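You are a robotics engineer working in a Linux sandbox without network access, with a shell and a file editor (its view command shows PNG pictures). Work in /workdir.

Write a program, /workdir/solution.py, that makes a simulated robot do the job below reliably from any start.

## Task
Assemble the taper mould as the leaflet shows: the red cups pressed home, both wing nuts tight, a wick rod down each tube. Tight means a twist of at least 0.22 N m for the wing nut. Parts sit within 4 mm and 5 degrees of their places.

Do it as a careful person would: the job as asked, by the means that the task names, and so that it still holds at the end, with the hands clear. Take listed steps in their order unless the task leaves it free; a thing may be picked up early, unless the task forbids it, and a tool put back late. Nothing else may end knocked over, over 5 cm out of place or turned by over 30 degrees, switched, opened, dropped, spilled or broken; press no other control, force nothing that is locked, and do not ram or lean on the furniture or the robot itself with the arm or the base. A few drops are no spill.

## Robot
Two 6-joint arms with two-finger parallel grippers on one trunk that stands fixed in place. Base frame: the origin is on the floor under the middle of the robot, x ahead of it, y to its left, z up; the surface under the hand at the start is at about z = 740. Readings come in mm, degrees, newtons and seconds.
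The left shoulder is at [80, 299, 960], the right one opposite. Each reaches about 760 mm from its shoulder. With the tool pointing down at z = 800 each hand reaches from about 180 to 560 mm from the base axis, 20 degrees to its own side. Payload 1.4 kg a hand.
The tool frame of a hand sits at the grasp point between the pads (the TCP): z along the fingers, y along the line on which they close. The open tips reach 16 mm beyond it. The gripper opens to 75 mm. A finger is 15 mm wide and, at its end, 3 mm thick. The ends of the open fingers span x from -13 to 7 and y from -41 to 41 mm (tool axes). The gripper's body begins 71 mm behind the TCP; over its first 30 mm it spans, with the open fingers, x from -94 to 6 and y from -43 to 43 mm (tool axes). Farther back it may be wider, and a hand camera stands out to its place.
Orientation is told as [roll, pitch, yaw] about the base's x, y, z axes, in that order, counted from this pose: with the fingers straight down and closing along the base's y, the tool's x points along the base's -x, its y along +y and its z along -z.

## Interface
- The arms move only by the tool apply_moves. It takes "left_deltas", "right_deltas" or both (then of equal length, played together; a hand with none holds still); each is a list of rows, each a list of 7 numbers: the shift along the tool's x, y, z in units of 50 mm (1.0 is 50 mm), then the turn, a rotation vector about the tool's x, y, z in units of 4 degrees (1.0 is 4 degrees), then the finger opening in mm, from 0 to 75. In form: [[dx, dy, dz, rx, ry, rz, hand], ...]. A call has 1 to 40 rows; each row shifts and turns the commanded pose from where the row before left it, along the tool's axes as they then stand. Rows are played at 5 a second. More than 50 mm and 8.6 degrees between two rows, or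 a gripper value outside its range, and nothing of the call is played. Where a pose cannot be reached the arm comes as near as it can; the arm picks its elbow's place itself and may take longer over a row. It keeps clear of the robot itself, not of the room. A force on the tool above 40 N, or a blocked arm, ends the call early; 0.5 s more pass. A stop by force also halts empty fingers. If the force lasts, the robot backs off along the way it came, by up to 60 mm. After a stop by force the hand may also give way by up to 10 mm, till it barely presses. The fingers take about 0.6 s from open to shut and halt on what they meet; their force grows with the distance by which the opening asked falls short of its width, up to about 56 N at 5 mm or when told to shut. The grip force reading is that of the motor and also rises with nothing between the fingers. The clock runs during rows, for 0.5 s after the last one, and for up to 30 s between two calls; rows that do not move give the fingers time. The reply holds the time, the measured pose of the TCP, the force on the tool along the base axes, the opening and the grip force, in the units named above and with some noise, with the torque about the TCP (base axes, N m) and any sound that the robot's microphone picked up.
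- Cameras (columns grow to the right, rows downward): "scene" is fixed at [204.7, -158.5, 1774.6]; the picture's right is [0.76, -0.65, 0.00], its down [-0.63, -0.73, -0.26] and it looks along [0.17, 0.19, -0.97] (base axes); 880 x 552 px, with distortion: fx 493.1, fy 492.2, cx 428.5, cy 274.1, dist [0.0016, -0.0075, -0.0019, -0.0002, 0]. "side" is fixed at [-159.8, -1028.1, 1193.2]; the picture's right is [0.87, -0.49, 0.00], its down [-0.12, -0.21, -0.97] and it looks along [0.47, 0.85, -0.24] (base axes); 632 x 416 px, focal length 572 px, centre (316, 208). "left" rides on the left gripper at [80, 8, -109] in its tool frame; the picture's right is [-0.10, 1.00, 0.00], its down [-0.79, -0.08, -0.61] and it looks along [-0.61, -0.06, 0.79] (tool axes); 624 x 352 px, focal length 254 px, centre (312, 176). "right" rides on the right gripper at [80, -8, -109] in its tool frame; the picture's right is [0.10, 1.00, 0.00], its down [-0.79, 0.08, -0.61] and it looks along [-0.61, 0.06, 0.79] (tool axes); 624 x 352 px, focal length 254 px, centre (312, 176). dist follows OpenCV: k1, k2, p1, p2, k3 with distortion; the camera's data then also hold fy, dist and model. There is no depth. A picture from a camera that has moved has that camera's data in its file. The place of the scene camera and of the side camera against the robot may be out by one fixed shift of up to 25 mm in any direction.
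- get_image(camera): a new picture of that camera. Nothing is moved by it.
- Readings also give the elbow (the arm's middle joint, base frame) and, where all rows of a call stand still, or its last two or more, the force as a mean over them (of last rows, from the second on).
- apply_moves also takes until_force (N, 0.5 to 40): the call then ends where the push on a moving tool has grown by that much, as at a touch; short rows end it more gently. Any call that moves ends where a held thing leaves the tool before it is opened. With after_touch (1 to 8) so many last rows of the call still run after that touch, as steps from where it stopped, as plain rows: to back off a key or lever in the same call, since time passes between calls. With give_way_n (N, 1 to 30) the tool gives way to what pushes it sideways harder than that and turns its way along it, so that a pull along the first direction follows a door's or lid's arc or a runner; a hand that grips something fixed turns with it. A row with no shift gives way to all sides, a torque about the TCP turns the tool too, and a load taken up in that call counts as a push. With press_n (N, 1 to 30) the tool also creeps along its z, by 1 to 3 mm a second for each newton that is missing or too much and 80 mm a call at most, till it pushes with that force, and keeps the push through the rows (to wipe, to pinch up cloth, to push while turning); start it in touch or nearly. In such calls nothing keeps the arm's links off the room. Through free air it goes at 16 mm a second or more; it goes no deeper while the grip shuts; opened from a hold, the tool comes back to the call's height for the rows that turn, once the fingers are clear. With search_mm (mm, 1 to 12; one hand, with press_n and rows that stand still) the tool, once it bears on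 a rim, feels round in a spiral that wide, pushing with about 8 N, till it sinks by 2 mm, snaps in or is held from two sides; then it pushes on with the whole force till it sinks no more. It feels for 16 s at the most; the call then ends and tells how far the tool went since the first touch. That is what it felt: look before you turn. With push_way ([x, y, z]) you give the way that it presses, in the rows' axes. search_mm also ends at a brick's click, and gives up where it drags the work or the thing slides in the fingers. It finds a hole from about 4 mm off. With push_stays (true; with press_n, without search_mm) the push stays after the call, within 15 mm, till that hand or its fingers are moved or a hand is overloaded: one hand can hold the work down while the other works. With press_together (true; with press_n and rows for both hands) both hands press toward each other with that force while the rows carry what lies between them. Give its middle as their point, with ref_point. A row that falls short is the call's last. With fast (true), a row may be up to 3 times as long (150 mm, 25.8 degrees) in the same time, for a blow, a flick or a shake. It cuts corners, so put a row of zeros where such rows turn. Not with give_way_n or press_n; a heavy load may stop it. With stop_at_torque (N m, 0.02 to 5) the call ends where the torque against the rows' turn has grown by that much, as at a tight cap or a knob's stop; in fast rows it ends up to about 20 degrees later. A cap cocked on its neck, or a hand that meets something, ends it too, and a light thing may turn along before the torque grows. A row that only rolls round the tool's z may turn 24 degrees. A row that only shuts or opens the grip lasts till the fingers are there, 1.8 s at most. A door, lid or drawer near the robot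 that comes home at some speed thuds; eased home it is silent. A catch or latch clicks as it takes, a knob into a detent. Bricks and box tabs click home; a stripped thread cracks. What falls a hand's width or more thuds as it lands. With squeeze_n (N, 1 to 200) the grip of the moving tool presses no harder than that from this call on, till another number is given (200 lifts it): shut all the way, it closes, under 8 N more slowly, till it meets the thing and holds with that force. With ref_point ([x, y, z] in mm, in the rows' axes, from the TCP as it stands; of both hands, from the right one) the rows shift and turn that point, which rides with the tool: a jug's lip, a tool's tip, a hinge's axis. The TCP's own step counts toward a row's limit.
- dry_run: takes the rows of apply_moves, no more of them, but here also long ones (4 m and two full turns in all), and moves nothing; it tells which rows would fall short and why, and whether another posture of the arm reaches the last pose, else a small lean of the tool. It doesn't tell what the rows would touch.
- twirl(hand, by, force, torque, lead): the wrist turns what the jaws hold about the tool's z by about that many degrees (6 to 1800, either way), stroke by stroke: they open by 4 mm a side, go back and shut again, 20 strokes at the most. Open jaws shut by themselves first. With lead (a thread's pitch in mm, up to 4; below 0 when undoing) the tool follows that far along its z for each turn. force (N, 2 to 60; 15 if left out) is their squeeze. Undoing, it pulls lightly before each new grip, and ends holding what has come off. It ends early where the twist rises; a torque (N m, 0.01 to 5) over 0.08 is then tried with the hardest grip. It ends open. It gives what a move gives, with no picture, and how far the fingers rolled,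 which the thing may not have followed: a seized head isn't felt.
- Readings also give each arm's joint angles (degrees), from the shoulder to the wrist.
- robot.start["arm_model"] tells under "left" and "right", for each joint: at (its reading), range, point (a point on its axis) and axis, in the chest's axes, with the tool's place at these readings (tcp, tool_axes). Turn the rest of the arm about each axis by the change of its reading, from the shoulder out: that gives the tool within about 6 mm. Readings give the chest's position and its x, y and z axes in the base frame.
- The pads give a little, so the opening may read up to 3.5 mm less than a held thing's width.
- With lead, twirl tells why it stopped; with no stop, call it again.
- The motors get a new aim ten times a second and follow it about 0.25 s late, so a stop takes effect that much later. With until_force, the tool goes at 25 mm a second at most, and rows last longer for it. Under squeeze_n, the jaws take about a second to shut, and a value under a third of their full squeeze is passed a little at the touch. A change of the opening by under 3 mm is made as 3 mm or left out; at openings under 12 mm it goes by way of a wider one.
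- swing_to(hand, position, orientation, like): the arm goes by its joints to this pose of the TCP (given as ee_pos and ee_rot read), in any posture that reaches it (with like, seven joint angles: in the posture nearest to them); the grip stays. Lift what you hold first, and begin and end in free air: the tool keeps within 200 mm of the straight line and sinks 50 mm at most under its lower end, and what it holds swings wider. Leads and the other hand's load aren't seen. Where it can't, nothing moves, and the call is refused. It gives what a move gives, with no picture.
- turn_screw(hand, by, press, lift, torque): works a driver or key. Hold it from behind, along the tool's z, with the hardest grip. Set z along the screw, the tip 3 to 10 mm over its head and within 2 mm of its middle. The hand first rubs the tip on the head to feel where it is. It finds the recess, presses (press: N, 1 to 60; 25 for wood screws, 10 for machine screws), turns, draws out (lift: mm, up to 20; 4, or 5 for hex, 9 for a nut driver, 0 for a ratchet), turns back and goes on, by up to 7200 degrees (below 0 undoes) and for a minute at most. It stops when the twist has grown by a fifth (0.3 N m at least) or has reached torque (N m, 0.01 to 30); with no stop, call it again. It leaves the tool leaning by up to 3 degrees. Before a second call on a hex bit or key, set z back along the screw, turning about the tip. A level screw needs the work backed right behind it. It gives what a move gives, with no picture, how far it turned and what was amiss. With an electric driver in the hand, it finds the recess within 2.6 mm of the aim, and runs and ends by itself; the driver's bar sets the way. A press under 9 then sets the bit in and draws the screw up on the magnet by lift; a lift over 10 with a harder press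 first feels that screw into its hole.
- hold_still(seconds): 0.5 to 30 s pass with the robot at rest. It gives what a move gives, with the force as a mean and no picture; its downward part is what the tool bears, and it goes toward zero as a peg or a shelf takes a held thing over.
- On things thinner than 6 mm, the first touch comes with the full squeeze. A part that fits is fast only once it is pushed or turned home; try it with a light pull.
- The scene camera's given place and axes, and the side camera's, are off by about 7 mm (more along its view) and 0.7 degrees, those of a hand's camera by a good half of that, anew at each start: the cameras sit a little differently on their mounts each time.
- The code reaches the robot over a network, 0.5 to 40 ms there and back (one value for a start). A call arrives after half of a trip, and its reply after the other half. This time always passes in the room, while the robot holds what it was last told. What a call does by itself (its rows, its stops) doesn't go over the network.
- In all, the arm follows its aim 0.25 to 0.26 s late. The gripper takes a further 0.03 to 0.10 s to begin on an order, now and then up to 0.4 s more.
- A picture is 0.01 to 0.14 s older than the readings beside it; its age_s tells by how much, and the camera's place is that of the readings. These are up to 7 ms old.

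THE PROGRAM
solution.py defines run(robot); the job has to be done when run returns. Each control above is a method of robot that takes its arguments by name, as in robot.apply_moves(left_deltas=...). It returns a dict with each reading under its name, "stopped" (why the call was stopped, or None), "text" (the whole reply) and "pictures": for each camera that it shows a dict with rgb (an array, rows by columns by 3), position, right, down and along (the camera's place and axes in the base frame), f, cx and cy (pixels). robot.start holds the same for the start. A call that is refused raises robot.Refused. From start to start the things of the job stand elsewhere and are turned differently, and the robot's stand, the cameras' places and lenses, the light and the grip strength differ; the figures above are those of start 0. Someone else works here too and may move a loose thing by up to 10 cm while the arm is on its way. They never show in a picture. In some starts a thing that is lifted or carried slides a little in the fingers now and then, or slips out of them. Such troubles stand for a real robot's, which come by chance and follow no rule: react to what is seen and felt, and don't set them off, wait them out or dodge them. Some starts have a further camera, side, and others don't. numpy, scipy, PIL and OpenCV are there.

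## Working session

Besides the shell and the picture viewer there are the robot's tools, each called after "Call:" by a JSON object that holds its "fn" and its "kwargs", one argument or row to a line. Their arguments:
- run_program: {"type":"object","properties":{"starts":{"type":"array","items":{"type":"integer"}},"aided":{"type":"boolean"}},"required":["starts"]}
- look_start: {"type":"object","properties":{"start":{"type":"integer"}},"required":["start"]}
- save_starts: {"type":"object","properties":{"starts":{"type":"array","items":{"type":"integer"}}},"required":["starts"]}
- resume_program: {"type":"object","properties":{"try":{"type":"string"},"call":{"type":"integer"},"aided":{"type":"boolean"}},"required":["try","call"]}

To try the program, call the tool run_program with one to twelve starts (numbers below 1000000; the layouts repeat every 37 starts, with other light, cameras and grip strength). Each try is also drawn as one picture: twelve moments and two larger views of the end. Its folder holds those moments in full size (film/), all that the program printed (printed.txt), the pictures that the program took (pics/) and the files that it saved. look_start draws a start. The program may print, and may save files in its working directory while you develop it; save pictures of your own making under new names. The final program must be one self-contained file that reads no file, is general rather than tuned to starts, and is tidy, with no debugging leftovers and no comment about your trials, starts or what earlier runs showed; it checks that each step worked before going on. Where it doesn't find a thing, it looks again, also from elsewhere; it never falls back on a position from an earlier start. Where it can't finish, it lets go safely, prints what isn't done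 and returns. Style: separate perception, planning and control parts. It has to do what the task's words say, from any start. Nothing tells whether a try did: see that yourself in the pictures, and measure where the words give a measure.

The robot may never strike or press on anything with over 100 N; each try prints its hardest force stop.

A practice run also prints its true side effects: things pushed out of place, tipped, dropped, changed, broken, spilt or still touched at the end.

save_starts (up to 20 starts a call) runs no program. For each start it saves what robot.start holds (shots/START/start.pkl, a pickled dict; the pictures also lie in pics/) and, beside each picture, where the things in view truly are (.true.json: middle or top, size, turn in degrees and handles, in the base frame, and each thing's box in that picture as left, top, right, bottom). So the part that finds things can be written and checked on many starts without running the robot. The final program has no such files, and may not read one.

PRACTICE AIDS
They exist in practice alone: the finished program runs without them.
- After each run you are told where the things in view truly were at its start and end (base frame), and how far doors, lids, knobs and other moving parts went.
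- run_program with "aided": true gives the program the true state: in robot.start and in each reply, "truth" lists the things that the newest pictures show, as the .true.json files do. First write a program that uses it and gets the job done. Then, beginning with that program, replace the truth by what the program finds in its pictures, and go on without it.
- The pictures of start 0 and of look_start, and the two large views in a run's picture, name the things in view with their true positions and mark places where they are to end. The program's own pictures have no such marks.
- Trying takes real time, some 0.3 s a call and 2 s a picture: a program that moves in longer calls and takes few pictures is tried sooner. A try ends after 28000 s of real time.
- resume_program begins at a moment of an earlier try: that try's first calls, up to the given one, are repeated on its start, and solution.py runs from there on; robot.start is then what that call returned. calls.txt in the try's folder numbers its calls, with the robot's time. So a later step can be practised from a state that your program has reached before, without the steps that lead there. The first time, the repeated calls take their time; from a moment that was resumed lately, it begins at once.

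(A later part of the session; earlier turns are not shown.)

View /workdir/tmp/a.png

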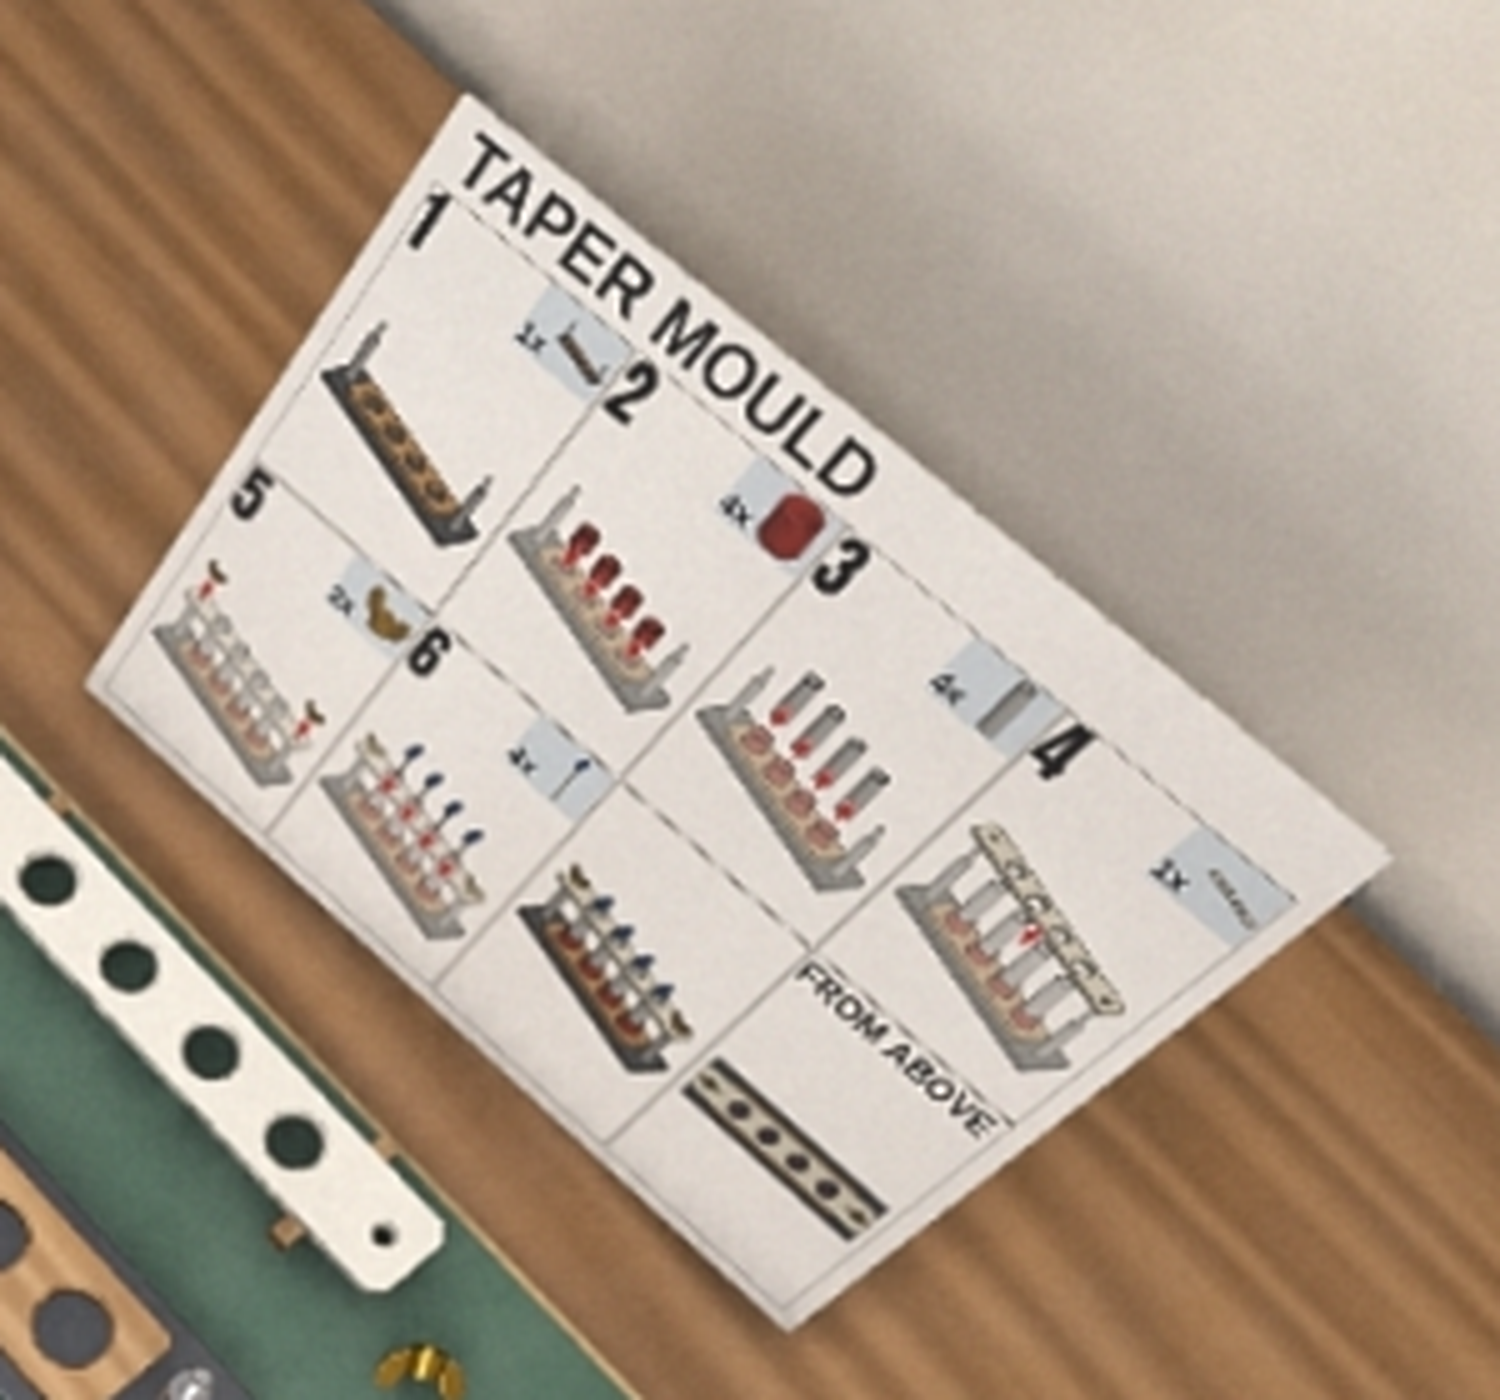

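View /workdir/tmp/b.png

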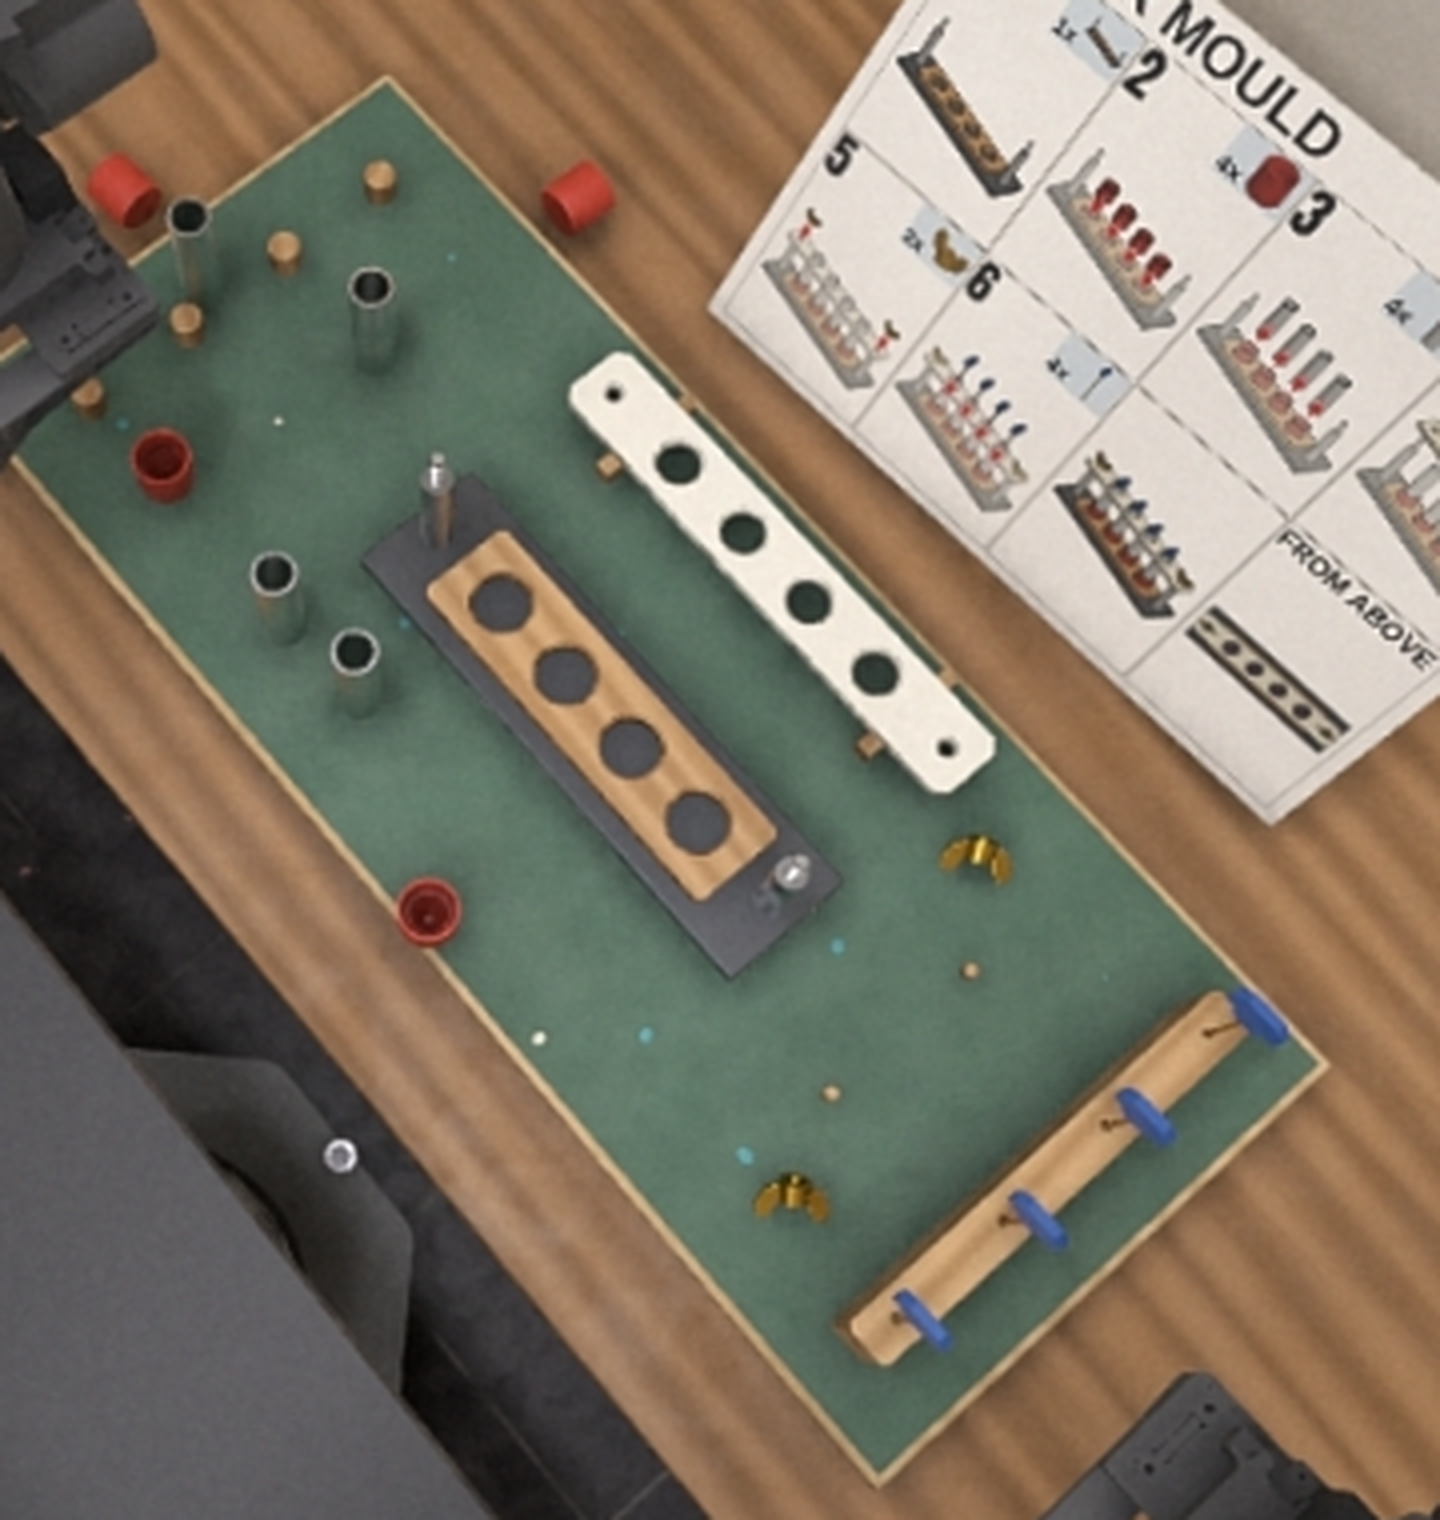

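```bash
cd /workdir; python3 -c "
import json,glob,pickle
for s in range(37):
    st=pickle.load(open(f'shots/{s}/start.pkl','rb'))
    P=st['pictures']
    d=json.load(open(f'shots/{s}/pics/000_scene.true.json'))
    print('==',s,list(P), P['scene']['rgb'].shape, P['scene']['f'], P['scene']['position'], P['left']['rgb'].shape, P['left']['f'], st['chest position'])
    by={}
    for t in d['things']:
        by.setdefault(t['name'],[]).append(t)
    for n in sorted(by):
        print('  ',n.split()[-1],' '.join('(%d,%d,%d y%d t%d)'%(*t['centre'],t['yaw'],t['tilt']) for t in by[n]))
" > tmp/all.txt; head -c 14000 tmp/all.txt
```

```text
== 0 ['scene', 'right', 'left', 'side'] (552, 880, 3) 493.1 [ 204.7 -158.5 1774.6] (352, 624, 3) 254.5 [0.1, -0.0, 960.0]
   plate (587,30,771 y-90 t0)
   base (460,30,812 y-90 t0)
   tube (367,179,794 y23 t0) (372,121,794 y68 t0) (458,365,794 y141 t0) (506,271,794 y41 t0)
   cup (461,443,756 y-175 t90) (371,288,768 y-156 t0) (323,5,768 y-21 t0) (658,273,756 y88 t90)
   rod (364,-290,810 y-90 t1) (434,-291,810 y-90 t1) (504,-290,810 y-90 t1) (576,-290,810 y-90 t1)
   nut (371,-221,760 y-45 t119) (563,-155,760 y-54 t119)
== 1 ['scene', 'right', 'left', 'side'] (552, 880, 3) 747.5 [ 127.8  324.5 2136.3] (352, 624, 3) 254.5 [0.0, -0.0, 960.1]
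   plate (637,30,771 y-90 t0)
   tube (460,295,794 y-152 t0) (586,313,794 y76 t0) (390,279,794 y2 t0) (389,194,794 y97 t0)
   cup (369,-12,768 y64 t0) (634,403,768 y69 t0) (609,223,768 y-141 t0) (463,237,768 y-94 t0)
   rod (414,-290,810 y-90 t1) (484,-291,810 y-90 t1) (554,-290,810 y-90 t1) (626,-291,810 y-90 t1)
   nut (612,-204,760 y-168 t119) (507,-204,760 y-63 t119)
== 2 ['scene', 'right', 'left', 'side'] (552, 880, 3) 616.0 [ 506.7   81.1 2149.5] (352, 624, 3) 254.5 [0.1, -0.1, 960.1]
   plate (587,-20,771 y-90 t0)
   base (460,-20,812 y-90 t0)
   tube (269,94,752 y89 t90) (524,239,794 y-31 t0) (447,244,794 y161 t0) (620,319,794 y99 t0)
   cup (326,178,768 y16 t0) (359,24,768 y128 t0) (469,196,768 y-77 t0) (397,349,768 y-74 t0)
   rod (364,-340,810 y-90 t1) (434,-341,810 y-90 t1) (504,-340,810 y-90 t1) (576,-340,810 y-90 t1)
   nut (473,-415,748 y29 t95) (498,-275,760 y78 t119)
== 3 ['scene', 'right', 'left', 'side'] (552, 880, 3) 554.7 [ 279.1 -267.2 1758.4] (352, 624, 3) 254.5 [-0.1, -0.2, 959.9]
   plate (637,-20,771 y-90 t0)
   base (510,-20,812 y-90 t0)
   tube (386,38,794 y-176 t0) (305,35,752 y-93 t90) (316,216,752 y-89 t90) (421,150,794 y128 t0)
   cup (613,159,768 y-177 t0) (404,-92,768 y-124 t0) (503,213,768 y-19 t0) (529,385,756 y2 t90)
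   rod (414,-339,810 y-90 t1) (484,-340,810 y-90 t1) (554,-340,810 y-90 t1) (626,-340,810 y-90 t1)
   nut (536,-217,760 y-39 t119) (635,-232,760 y-76 t119)
== 4 ['scene', 'right', 'left', 'side'] (552, 880, 3) 701.9 [ 138.8 -102.2 1807.5] (352, 624, 3) 254.5 [-0.0, -0.0, 960.1]
   plate (637,-20,771 y-90 t0)
   base (510,-20,812 y-90 t0)
   tube (540,327,794 y156 t0) (411,158,794 y-23 t0) (581,264,794 y-73 t0) (370,321,794 y-151 t0)
   cup (456,229,768 y-43 t0) (716,350,756 y86 t90) (429,-1,768 y91 t0) (648,253,768 y-8 t0)
   rod (414,-340,810 y-90 t1) (484,-341,810 y-90 t1) (554,-340,810 y-90 t1) (626,-341,810 y-90 t1)
   nut (555,-269,760 y-46 t119) (512,-225,760 y-5 t119)
== 5 ['scene', 'right', 'left', 'side'] (552, 880, 3) 636.0 [ 582.2 -225.  1808.1] (352, 624, 3) 254.5 [0.2, -0.1, 960.0]
   plate (587,-120,771 y-90 t0)
   base (460,-120,812 y-90 t0)
   tube (279,289,752 y-128 t90) (377,-109,794 y-175 t0) (674,275,752 y-65 t90) (342,196,794 y-67 t0)
   cup (360,-52,768 y87 t0) (383,-206,768 y-41 t0) (395,197,768 y116 t0) (360,-4,768 y-172 t0)
   rod (364,-440,810 y-90 t1) (434,-441,810 y-90 t1) (504,-440,810 y-90 t1) (576,-440,810 y-90 t1)
   nut (562,-357,760 y3 t119) (367,-362,760 y177 t119)
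== 6 ['scene', 'right', 'left', 'side'] (552, 880, 3) 747.5 [ 225.5 -112.6 1846.4] (352, 624, 3) 254.5 [0.1, 0.1, 960.1]
   plate (637,-120,771 y-90 t0)
   tube (433,252,794 y-153 t0) (368,-34,794 y147 t0) (521,205,794 y-105 t0) (598,209,794 y17 t0)
   cup (479,149,768 y-45 t0) (421,26,768 y15 t0) (393,173,768 y28 t0) (551,142,768 y61 t0)
   rod (414,-440,810 y-90 t1) (484,-441,810 y-90 t1) (554,-440,810 y-90 t1) (626,-441,810 y-90 t1)
   nut (426,-389,760 y-112 t119) (479,-396,760 y-13 t119)
== 7 ['scene', 'right', 'left', 'side'] (552, 880, 3) 548.0 [ 154.4 -144.4 1810. ] (352, 624, 3) 254.5 [0.1, 0.0, 960.0]
   plate (637,80,771 y-90 t0)
   tube (643,371,794 y28 t0) (435,222,794 y167 t0) (407,271,794 y-56 t0) (491,337,794 y-167 t0)
   cup (649,496,756 y2 t90) (369,346,768 y-88 t0) (364,107,768 y69 t0) (372,173,768 y151 t0)
   rod (414,-240,810 y-90 t1) (484,-241,810 y-90 t1) (554,-240,810 y-90 t1) (626,-241,810 y-90 t1)
   nut (420,-181,760 y65 t119) (480,-172,760 y-153 t119)
== 8 ['scene', 'right', 'left', 'side'] (552, 880, 3) 747.5 [  80.6 -272.1 2144.1] (352, 624, 3) 254.5 [-0.1, -0.1, 960.0]
   plate (587,-20,771 y-90 t0)
   base (460,-20,812 y-90 t0)
   tube (365,79,794 y164 t0) (316,180,794 y-88 t0) (601,313,794 y175 t0) (378,238,794 y101 t0)
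   cup (313,-101,768 y-5 t0) (605,396,756 y-1 t90) (507,245,768 y91 t0) (662,235,756 y-97 t90)
   rod (364,-339,810 y-90 t1) (434,-340,810 y-90 t1) (504,-340,810 y-90 t1) (576,-340,810 y-90 t1)
   nut (443,-230,760 y21 t119) (517,-415,750 y60 t82)
== 9 ['scene', 'right', 'left', 'side'] (552, 880, 3) 568.2 [ 182.5  259.3 1790.4] (352, 624, 3) 254.5 [0.2, 0.0, 960.0]
   plate (637,-70,771 y-90 t0)
   tube (563,303,794 y168 t0) (417,94,794 y51 t0) (501,281,794 y-16 t0) (370,306,794 y156 t0)
   cup (329,-92,756 y90 t90) (390,250,768 y113 t0) (538,214,768 y32 t0) (665,299,768 y-124 t0)
   rod (414,-390,810 y-90 t1) (484,-391,810 y-90 t1) (554,-390,810 y-90 t1) (626,-391,810 y-90 t1)
   nut (582,-326,760 y-32 t119) (521,-305,760 y-105 t119)
== 10 ['scene', 'right', 'left', 'side'] (552, 880, 3) 498.1 [ 267.1  137.6 1794.3] (352, 624, 3) 254.5 [-0.0, -0.1, 960.1]
   plate (587,30,771 y-90 t0)
   base (460,30,812 y-90 t0)
   tube (316,139,794 y-107 t0) (420,390,794 y165 t0) (327,198,794 y-40 t0) (467,391,794 y-138 t0)
   cup (326,260,768 y-70 t0) (371,-63,768 y-24 t0) (616,292,768 y-66 t0) (363,81,768 y-9 t0)
   rod (364,-289,810 y-90 t1) (434,-290,810 y-90 t1) (504,-290,810 y-90 t1) (576,-290,810 y-90 t1)
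   nut (435,-241,760 y135 t119) (504,-230,760 y17 t119)
== 11 ['scene', 'right', 'left', 'side'] (552, 880, 3) 660.1 [ 602.6   51.3 1828.2] (352, 624, 3) 254.5 [-0.1, -0.1, 960.1]
   plate (537,-20,771 y-90 t0)
   base (410,-20,812 y-90 t0)
   tube (339,403,752 y5 t90) (512,340,794 y-84 t0) (239,411,752 y2 t90) (576,256,794 y147 t0)
   cup (424,289,768 y147 t0) (267,116,768 y45 t0) (292,214,768 y94 t0) (307,-15,768 y-31 t0)
   rod (314,-339,810 y-90 t1) (384,-340,810 y-90 t1) (454,-340,810 y-90 t1) (526,-340,810 y-90 t1)
   nut (291,-399,757 y-75 t153) (421,-209,760 y57 t119)
== 12 ['scene', 'right', 'left', 'side'] (552, 880, 3) 662.2 [ 255.  -206.4 1819.6] (352, 624, 3) 254.5 [-0.0, -0.1, 960.1]
   plate (637,-120,771 y-90 t0)
   base (510,-120,812 y-90 t0)
   tube (450,209,794 y29 t0) (676,85,794 y-88 t0) (547,82,794 y146 t0) (365,110,794 y172 t0)
   cup (376,37,768 y33 t0) (533,253,768 y106 t0) (407,-81,768 y-79 t0) (665,245,768 y-39 t0)
   rod (414,-440,810 y-90 t1) (484,-441,810 y-90 t1) (554,-440,810 y-90 t1) (626,-441,810 y-90 t1)
   nut (418,-341,760 y-56 t119) (422,-500,757 y-40 t154)
== 13 ['scene', 'right', 'left', 'side'] (552, 880, 3) 501.1 [ 642.2   73.2 1759.6] (352, 624, 3) 254.5 [0.1, -0.0, 959.8]
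   plate (637,-20,771 y-90 t0)
   base (510,-20,812 y-90 t0)
   tube (382,27,794 y39 t0) (411,208,794 y-151 t0) (318,153,752 y-70 t90) (585,244,794 y144 t0)
   cup (402,97,768 y73 t0) (659,197,768 y67 t0) (433,319,768 y-23 t0) (326,310,756 y-91 t90)
   rod (414,-340,810 y-90 t1) (484,-341,810 y-90 t1) (554,-340,810 y-90 t1) (626,-341,810 y-90 t1)
   nut (442,-407,750 y163 t80) (558,-237,760 y25 t119)
== 14 ['scene', 'right', 'left', 'side'] (552, 880, 3) 464.3 [ 491.9 -160.6 1811.7] (352, 624, 3) 254.5 [-0.1, 0.3, 960.2]
   plate (637,30,771 y-90 t0)
   base (510,30,812 y-90 t0)
   tube (318,63,752 y-92 t90) (319,387,752 y92 t90) (579,377,794 y-49 t0) (427,391,794 y107 t0)
   cup (385,317,768 y-140 t0) (389,210,768 y108 t0) (617,312,768 y-57 t0) (469,271,768 y-76 t0)
   rod (414,-290,810 y-90 t1) (484,-291,810 y-90 t1) (554,-290,810 y-90 t1) (626,-291,810 y-90 t1)
   nut (606,-368,747 y0 t95) (595,-233,760 y-54 t119)
== 15 ['scene', 'right', 'left', 'side'] (552, 880, 3) 529.2 [ 242.5  192.1 1816.6] (352, 624, 3) 254.5 [-0.1, 0.0, 960.2]
   plate (587,-20,771 y-90 t0)
   base (460,-20,812 y-90 t0)
   tube (352,411,752 y-176 t90) (533,407,752 y180 t90) (573,183,794 y-2 t0) (269,198,752 y88 t90)
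   cup (613,347,768 y-107 t0) (419,337,768 y178 t0) (380,202,768 y121 t0) (372,82,768 y131 t0)
   rod (364,-340,810 y-90 t1) (434,-341,810 y-90 t1) (504,-340,810 y-90 t1) (576,-340,810 y-90 t1)
   nut (356,-256,760 y24 t119) (417,-225,760 y52 t95)
== 16 ['scene', 'right', 'left', 'side'] (552, 880, 3) 536.0 [ 206.5  -21.3 1828. ] (352, 624, 3) 254.5 [0.0, -0.1, 960.1]
   plate (587,30,771 y-90 t0)
   tube (524,286,794 y101 t0) (319,143,794 y165 t0) (342,459,752 y2 t90) (543,383,794 y6 t0)
   cup (342,70,768 y96 t0) (464,314,768 y95 t0) (332,253,768 y84 t0) (338,193,768 y142 t0)
   rod (364,-290,810 y-90 t1) (434,-291,810 y-90 t1) (504,-290,810 y-90 t1) (576,-290,810 y-90 t1)
   nut (472,-251,760 y-107 t119) (464,-184,760 y-115 t119)
== 17 ['scene', 'right', 'left', 'side'] (552, 880, 3) 639.3 [ 127.4    3.9 1806.1] (352, 624, 3) 254.5 [0.0, -0.1, 960.0]
   plate (637,-70,771 y-90 t0)
   tube (436,-62,794 y45 t0) (495,290,794 y19 t0) (492,219,794 y-173 t0) (675,252,794 y-132 t0)
   cup (447,116,768 y-18 t0) (395,25,768 y87 t0) (363,272,768 y-104 t0) (425,287,768 y172 t0)
   rod (414,-390,810 y-90 t1) (484,-391,810 y-90 t1) (554,-390,810 y-90 t1) (626,-391,810 y-90 t1)
   nut (613,-258,760 y179 t119) (412,-256,760 y-104 t119)
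== 18 ['scene', 'right', 'left', 'side'] (552, 880, 3) 507.7 [ 597.1  104.7 1803.3] (352, 624, 3) 254.5 [0.0, -0.1, 959.9]
   plate (637,30,771 y-90 t0)
   base (510,30,812 y-90 t0)
   tube (386,304,794 y-156 t0) (521,205,794 y-88 t0) (610,303,794 y112 t0) (586,166,794 y4 t0)
   cup (458,272,768 y-34 t0) (430,38,768 y-89 t0) (535,438,756 y-178 t90) (405,398,768 y-42 t0)
   rod (414,-290,810 y-90 t1) (484,-291,810 y-90 t1) (554,-290,810 y-90 t1) (626,-291,810 y-90 t1)
   nut (535,-333,760 y-161 t119) (505,-217,760 y-38 t119)
== 19 ['scene', 'right', 'left', 'side'] (552, 880, 3) 718.1 [ 150.1 -318.9 1811.6] (352, 624, 3) 254.5 [0.1, -0.1, 960.1]
   board (470,-120,769 y-90 t0)
   plate (587,-120,771 y-90 t0)
   tube (319,161,794 y-28 t0) (608,212,794 y-40 t0) (596,313,752 y1 t90) (552,159,794 y-80 t0)
   cup (397,192,768 y42 t0) (339,-33,768 y83 t0) (317,94,768 y-178 t0) (486,291,756 y178 t90)
   rod (364,-440,810 y-90 t1) (434,-441,810 y-90 t1) (504,-440,810 y-90 t1) (576,-440,810 y-90 t1)
   nut (565,-509,750 y101 t85) (376,-364,760 y38 t119)
== 20 ['scene', 'right', 'left', 'side'] (552, 880, 3) 588.3 [ 255.1  -92.8 1865.1] (352, 624, 3) 254.5 [-0.2, -0.1, 960.0]
   plate (637,-70,771 y-90 t0)
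   tube (431,58,794 y-71 t0) (421,214,794 y81 t0) (395,364,752 y-176 t90) (401,109,794 y56 t0)
   cup (391,-90,768 y177 t0) (553,300,768 y-168 t0) (367,196,768 y80 t0) (705,173,756 y-94 t90)
   rod (414,-390,810 y-90 t1) (484,-391,810 y-90 t1) (554,-390,810 y-90 t1) (626,-391,810 y-90 t1)
   nut (604,-456,757 y-48 t154) (493,-275,760 y-56 t119)
== 21 ['scene', 'right', 'left', 'side'] (552, 880, 3) 747.5 [  42.7 -302.5 2066.1] (352, 624, 3) 254.5 [0.0, -0.1, 960.0]
   plate (537,30,771 y-90 t0)
   base (410,30,812 y-90 t0)
   tube (307,32,794 y-78 t0) (302,103,794 y42 t0) (350,403,794 y107 t0) (471,233,794 y96 t0)
   cup (310,187,768 y26 t0) (472,374,768 y51 t0) (568,440,756 y0 t90) (571,347,768 y150 t0)
   rod (314,-290,810 y-90 t1) (384,-291,810 y-90 t1) (454,-290,810 y-90 t1) (526,-290,810 y-90 t1)
   nut (306,-217,760 y176 t119) (364,-210,760 y123 t95)
== 22 ['scene', 'right', 'left', 'side'] (552, 880, 3) 747.5 [  42.9 -190.9 1767.8] (352, 624, 3) 254.5 [-0.0, 0.1, 959.9]
   plate (587,30,771 y-90 t0)
   base (460,30,812 y-90 t0)
   tube (509,218,794 y173 t0) (373,210,794 y-107 t0) (450,257,794 y-74 t0) (269,180,752 y90 t90)
   cup (278,358,756 y95 t90) (343,-12,768 y-159 t0) (518,317,768 y-107 t0) (604,237,768 y-13 t0)
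   rod (364,-290,810 y-90 t1) (434,-291,810 y-90 t1) (504,-290,810 y-90 t1) (576,-290,810 y-90 t1)
   nut (467,-178,760 y149 t119) (585,-201,760 y-136 t119)
== 23 ['scene', 'right', 'left', 'side'] (552, 880, 3) 747.5 [ 108.5 -242.8 1766.3] (352, 624, 3) 254.5 [-0.1, -0.0, 960.1]
   plate (637,-70,771 y-90 t0)
   base (510,-70,812 y-90 t0)
   tube (668,158,794 y71 t0) (369,135,794 y-26 t0) (465,193,794 y-172 t0) (318,265,752 y-84 t90)
   cup (420,137,768 y-54 t0) (639,299,768 y-42 t0) (579,255,768 y25 t0) (569,185,768 y-167 t0)
   rod (414,-389,810 y-90 t1) (484,-390,810 y-90 t1) (554,-390,810 y-90 t1) (626,-390,810 y-90 t1)
   nut (511,-457,752 y179 t67) (513,-305,760 y-153 t119)
== 24 ['scene', 'right', 'left', 'side'] (552, 880, 3) 732.0 [ 271.2   67.8 1862.6] (352, 624, 3) 254.5 [0.0, -0.0, 959.8]
   plate (637,80,771 y-90 t0)
   tube (499,426,794 y16 t0) (318,497,752 y88 t90) (544,442,794 y81 t0) (620,435,794 y-141 t0)
   cup (531,327,768 y-76 t0) (332,274,756 y-91 t90) (364,204,768 y-95 t0) (500,261,768 y80 t0)
   rod (414,-240,810 y-90 t1) (484,-241,810 y-90 t1) (554,-240,810 y-90 t1) (626,-241,810 y-90 t1)
   nut (530,-109,760 y116 t119) (601,-190,760 y85 t119)
== 25 ['scene', 'right', 'left', 'side'] (552, 880, 3) 483.4 [ 203.3  -80.7 1756.6] (352, 624, 3) 254.5 [-0.1, -0.2, 959.9]
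   plate (537,-70,771 y-90 t0)
   base (410,-70,812 y-90 t0)
   tube (299,108,794 y-61 t0) (446,152,794 y117 t0) (219,115,752 y90 t90) (546,273,794 y169 t0)
   cup (316,17,768 y-139 t0) (319,-129,768 y148 t0) (228,-4,756 y-88 t90) (383,151,768 y145 t0)
   rod (314,-390,810 y-90 t1) (384,-391,810 y-90 t1) (454,-390,810 y-90 t1) (526,-390,810 y-90 t1)
   nut (358,-327,760 y-179 t119) (428,-319,760 y-70 t119)
== 26 ['scene', 'right', 'left', 'side'] (552, 880, 3) 599.0 [ 2.9850e+02 -1.7000e+00  1.7886e+03] (352, 624, 3) 254.5 [0.1, -0.0, 960.1]
   plate (637,30,771 y-90 t0)
   base (510,30,812 y-90 t0)
   tube (318,52,752 y-80 t90) (373,361,794 y-121 t0) (545,270,794 y-96 t0) (622,232,794 y-134 t0)
   cup (538,219,768 y115 t0) (488,381,768 y122 t0) (438,132,768 y175 t0) (412,189,768 y23 t0)
   rod (414,-290,810 y-90 t1) (484,-291,810 y-90 t1) (554,-290,810 y-90 t1) (626,-291,810 y-90 t1)
   nu
```

```bash
cd /workdir; python3 -c "
import json,glob,pickle
import numpy as np
from collections import Counter
T={}
for s in range(37):
    d=json.load(open(f'shots/{s}/pics/000_scene.true.json'))
    pl=[t for t in d['things'] if t['name']=='guide plate'][0]['centre']
    cnt=Counter(t['name'] for t in d['things'])
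    if [cnt[k] for k in ('mould tube','tip cup','wick rod','wing nut')]!=[4,4,4,2]: print(s,cnt)
    for t in d['things']:
        T.setdefault(t['name'],[]).append((s,*t['centre'],t['centre'][0]-pl[0]+127,t['centre'][1]-pl[1],t['yaw'],t['tilt'],*t['size']))
for n,v in T.items():
    v=np.array(v); print(n,len(v),'min',v.min(0)[1:6],'max',v.max(0)[1:6],Counter(v[:,7].astype(int).tolist()),set(map(tuple,v[:,8:].tolist())))
print(Counter((int(r[1]),int(r[2])) for r in T['guide plate']))
for n in ('mould tube','tip cup'):
    print(n,[ (int(r[0]),int(r[1]),int(r[2]),int(r[3]),'rel',int(r[4]),int(r[5]),int(r[6])) for r in T[n] if r[7]>0])
print([ (int(r[0]),int(r[1]),int(r[2]),int(r[3]),'rel',int(r[4]),int(r[5]),int(r[6]),int(r[7])) for r in T['wing nut'] if r[7]!=119])
for s in range(37):
    st=pickle.load(open(f'shots/{s}/start.pkl','rb'))
    print(s,'side' in st['pictures'],st['left_ee_pos'],st['right_ee_pos'],end=' | ')
"; python3 -c "
from PIL import Image
W=Image.new('RGB',(1760,1656))
for i,s in enumerate([1,5,9,15,19,24]):
    W.paste(Image.open(f'/workdir/shots/{s}/pics/000_scene.png'),((i%2)*880,(i//2)*552))
W.save('/workdir/tmp/a.png')"
```

```text
mould tube 148 min [ 219. -109.  752. -205.    1.] max [729. 497. 794. 219. 434.] Counter({0: 121, 90: 27}) {(24.0, 24.0, 82.0)}
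wick rod 148 min [ 314. -441.  810.  -96. -321.] max [ 626. -240.  810.  116. -319.] Counter({1: 148}) {(30.0, 6.0, 114.0)}
guide plate 37 min [ 537. -120.  771.  127.    0.] max [637.  80. 771. 127.   0.] Counter({0: 37}) {(300.0, 44.0, 8.0)}
tip cup 148 min [ 228. -206.  756. -184. -103.] max [716. 496. 768. 206. 416.] Counter({0: 126, 90: 20, 33: 2}) {(32.0, 32.0, 30.0)}
wing nut 74 min [ 291. -520.  747. -119. -401.] max [ 635. -109.  760.  125. -185.] Counter({119: 56, 95: 6, 154: 3, 82: 1, 153: 1, 80: 1, 85: 1, 67: 1, 8: 1, 58: 1, 77: 1, 76: 1}) {(38.0, 17.0, 21.0)}
mould base 26 min [ 410. -120.  812.    0.    0.] max [510.  80. 812.   0.   0.] Counter({0: 26}) {(300.0, 80.0, 118.0)}
green work board 1 min [ 470. -120.  769.   10.    0.] max [ 470. -120.  769.   10.    0.] Counter({0: 1}) {(760.0, 320.0, 58.0)}
Counter({(637, -70): 6, (587, 30): 5, (637, 30): 5, (587, -20): 4, (637, -20): 4, (587, -120): 4, (637, 80): 3, (637, -120): 2, (537, -70): 2, (537, -20): 1, (537, 30): 1})
mould tube [(2, 269, 94, 752, 'rel', -191, 114, 89), (3, 305, 35, 752, 'rel', -205, 55, -93), (3, 316, 216, 752, 'rel', -194, 236, -89), (5, 279, 289, 752, 'rel', -181, 409, -128), (5, 674, 275, 752, 'rel', 214, 395, -65), (11, 339, 403, 752, 'rel', -71, 423, 5), (11, 239, 411, 752, 'rel', -171, 431, 2), (13, 318, 153, 752, 'rel', -192, 173, -70), (14, 318, 63, 752, 'rel', -192, 33, -92), (14, 319, 387, 752, 'rel', -191, 357, 92), (15, 352, 411, 752, 'rel', -108, 431, -176), (15, 533, 407, 752, 'rel', 73, 427, 180), (15, 269, 198, 752, 'rel', -191, 218, 88), (16, 342, 459, 752, 'rel', -118, 429, 2), (19, 596, 313, 752, 'rel', 136, 433, 1), (20, 395, 364, 752, 'rel', -115, 434, -176), (22, 269, 180, 752, 'rel', -191, 150, 90), (23, 318, 265, 752, 'rel', -192, 335, -84), (24, 318, 497, 752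, 'rel', -192, 417, 88), (25, 219, 115, 752, 'rel', -191, 185, 90), (26, 318, 52, 752, 'rel', -192, 22, -80), (27, 266, 195, 752, 'rel', -194, 315, 88), (28, 319, 219, 752, 'rel', -191, 289, -90), (28, 622, 352, 752, 'rel', 112, 422, 0), (29, 319, 157, 752, 'rel', -191, 177, -90), (30, 265, -40, 752, 'rel', -195, 80, -86), (33, 729, 284, 752, 'rel', 219, 254, 93)]
tip cup [(0, 461, 443, 756, 'rel', 1, 413, -175), (0, 658, 273, 756, 'rel', 198, 243, 88), (3, 529, 385, 756, 'rel', 19, 405, 2), (4, 716, 350, 756, 'rel', 206, 370, 86), (7, 649, 496, 756, 'rel', 139, 416, 2), (8, 605, 396, 756, 'rel', 145, 416, -1), (8, 662, 235, 756, 'rel', 202, 255, -97), (9, 329, -92, 756, 'rel', -181, -22, 90), (13, 326, 310, 756, 'rel', -184, 330, -91), (18, 535, 438, 756, 'rel', 25, 408, -178), (19, 486, 291, 756, 'rel', 26, 411, 178), (20, 705, 173, 756, 'rel', 195, 243, -94), (21, 568, 440, 756, 'rel', 158, 410, 0), (22, 278, 358, 756, 'rel', -182, 328, 95), (24, 332, 274, 756, 'rel', -178, 194, -91), (25, 228, -4, 756, 'rel', -182, 66, -88), (29, 709, 270, 756, 'rel', 199, 290, 89), (29, 637, 386, 756, 'rel', 127, 406, 1), (29, 549, 392, 756, 'rel', 39, 412, -177), (31, 244, 118, 760, 'rel', -166, 188, -34), (35, 286, 239, 756, 'rel', -174, 259, 88), (36, 638, 424, 760, 'rel', 178, 394, 142)]
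[(2, 473, -415, 748, 'rel', 13, -395, 29, 95), (8, 517, -415, 750, 'rel', 57, -395, 60, 82), (11, 291, -399, 757, 'rel', -119, -379, -75, 153), (12, 422, -500, 757, 'rel', -88, -380, -40, 154), (13, 442, -407, 750, 'rel', -68, -387, 163, 80), (14, 606, -368, 747, 'rel', 96, -398, 0, 95), (15, 417, -225, 760, 'rel', -43, -205, 52, 95), (19, 565, -509, 750, 'rel', 105, -389, 101, 85), (20, 604, -456, 757, 'rel', 94, -386, -48, 154), (21, 364, -210, 760, 'rel', -46, -240, 123, 95), (23, 511, -457, 752, 'rel', 1, -387, 179, 67), (26, 403, -371, 747, 'rel', -107, -401, -20, 95), (27, 573, -517, 752, 'rel', 113, -397, 89, 8), (29, 517, -407, 752, 'rel', 7, -387, -172, 58), (30, 381, -520, 748, 'rel', -79, -400, 173, 95), (33, 536, -356, 750, 'rel', 26, -386, -36, 77), (34, 573, -295, 757, 'rel', 63, -375, 103, 154), (36, 408, -357, 751, 'rel', -52, -387, -124, 76)]
0 True [274.6, 285.0, 988.0] [302.0, -395.3, 986.5] | 1 True [233.1, 493.3, 1013.8] [286.5, -425.6, 986.5] | 2 True [323.6, 223.5, 988.7] [294.4, -415.2, 1022.3] | 3 True [297.8, 148.5, 989.0] [280.5, -437.4, 985.4] | 4 True [308.9, 246.4, 988.8] [294.9, -406.4, 986.2] | 5 True [257.9, 96.0, 1024.7] [330.3, -214.5, 989.4] | 6 True [251.8, 474.8, 1016.8] [273.1, -451.2, 987.8] | 7 True [193.6, 525.0, 987.3] [307.2, -380.9, 988.2] | 8 True [285.9, 170.4, 1030.6] [268.2, -452.9, 985.9] | 9 True [241.9, 485.7, 987.2] [279.0, -436.4, 985.0] | 10 True [330.4, 219.3, 988.6] [298.2, -407.2, 987.0] | 11 True [286.7, 174.1, 1028.8] [292.9, -416.2, 986.1] | 12 True [299.5, 144.5, 989.5] [263.7, -462.7, 989.1] | 13 True [303.4, 142.9, 988.6] [279.2, -436.9, 987.5] | 14 True [294.4, 264.7, 1030.3] [300.5, -398.7, 985.9] | 15 True [329.0, 212.2, 989.2] [295.5, -410.1, 984.8] | 16 True [218.6, 512.4, 987.4] [297.8, -409.2, 985.6]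 | 17 True [255.0, 471.1, 987.7] [270.4, -455.1, 987.5] | 18 True [273.8, 190.4, 1033.8] [301.0, -395.2, 986.2] | 19 True [282.5, 177.4, 1032.5] [276.0, -447.1, 987.1] | 20 True [273.7, 447.0, 986.1] [252.6, -476.6, 988.4] | 21 True [224.6, 505.3, 987.8] [264.4, -64.4, 989.8] | 22 True [285.5, 271.0, 987.9] [298.2, -401.1, 985.8] | 23 True [285.6, 174.9, 1012.7] [277.2, -441.6, 985.0] | 24 True [187.7, 526.5, 988.7] [309.5, -375.6, 986.6] | 25 True [289.2, 168.6, 988.3] [312.8, -120.4, 989.4] | 26 True [298.6, 150.8, 989.0] [283.0, -428.6, 986.6] | 27 True [300.1, 143.1, 989.2] [270.5, -457.7, 986.4] | 28 True [295.3, 152.6, 1015.3] [279.9, -436.9, 1007.1] | 29 True [213.9, 497.9, 1031.3] [294.2, -410.2, 988.4] | 30 True [313.2, 112.0, 989.7] [251.5, -476.4, 1026.7] | 31 True [264.6, 72.7, 989.2] [295.7, -151.2, 1029.7] | 32 True [297.8, 151.5, 989.1] [282.3, -436.2, 987.4] | 33 True [234.0, 493.0, 987.1] [285.3, -425.5, 984.8] | 34 True [310.5, 380.4, 1026.7] [310.7, -363.7, 984.3] | 35 True [302.0, 144.2, 989.1] [278.2, -440.3, 986.6] | 36 True [277.7, 182.9, 1008.7] [295.5, -411.5, 986.2] | 
```

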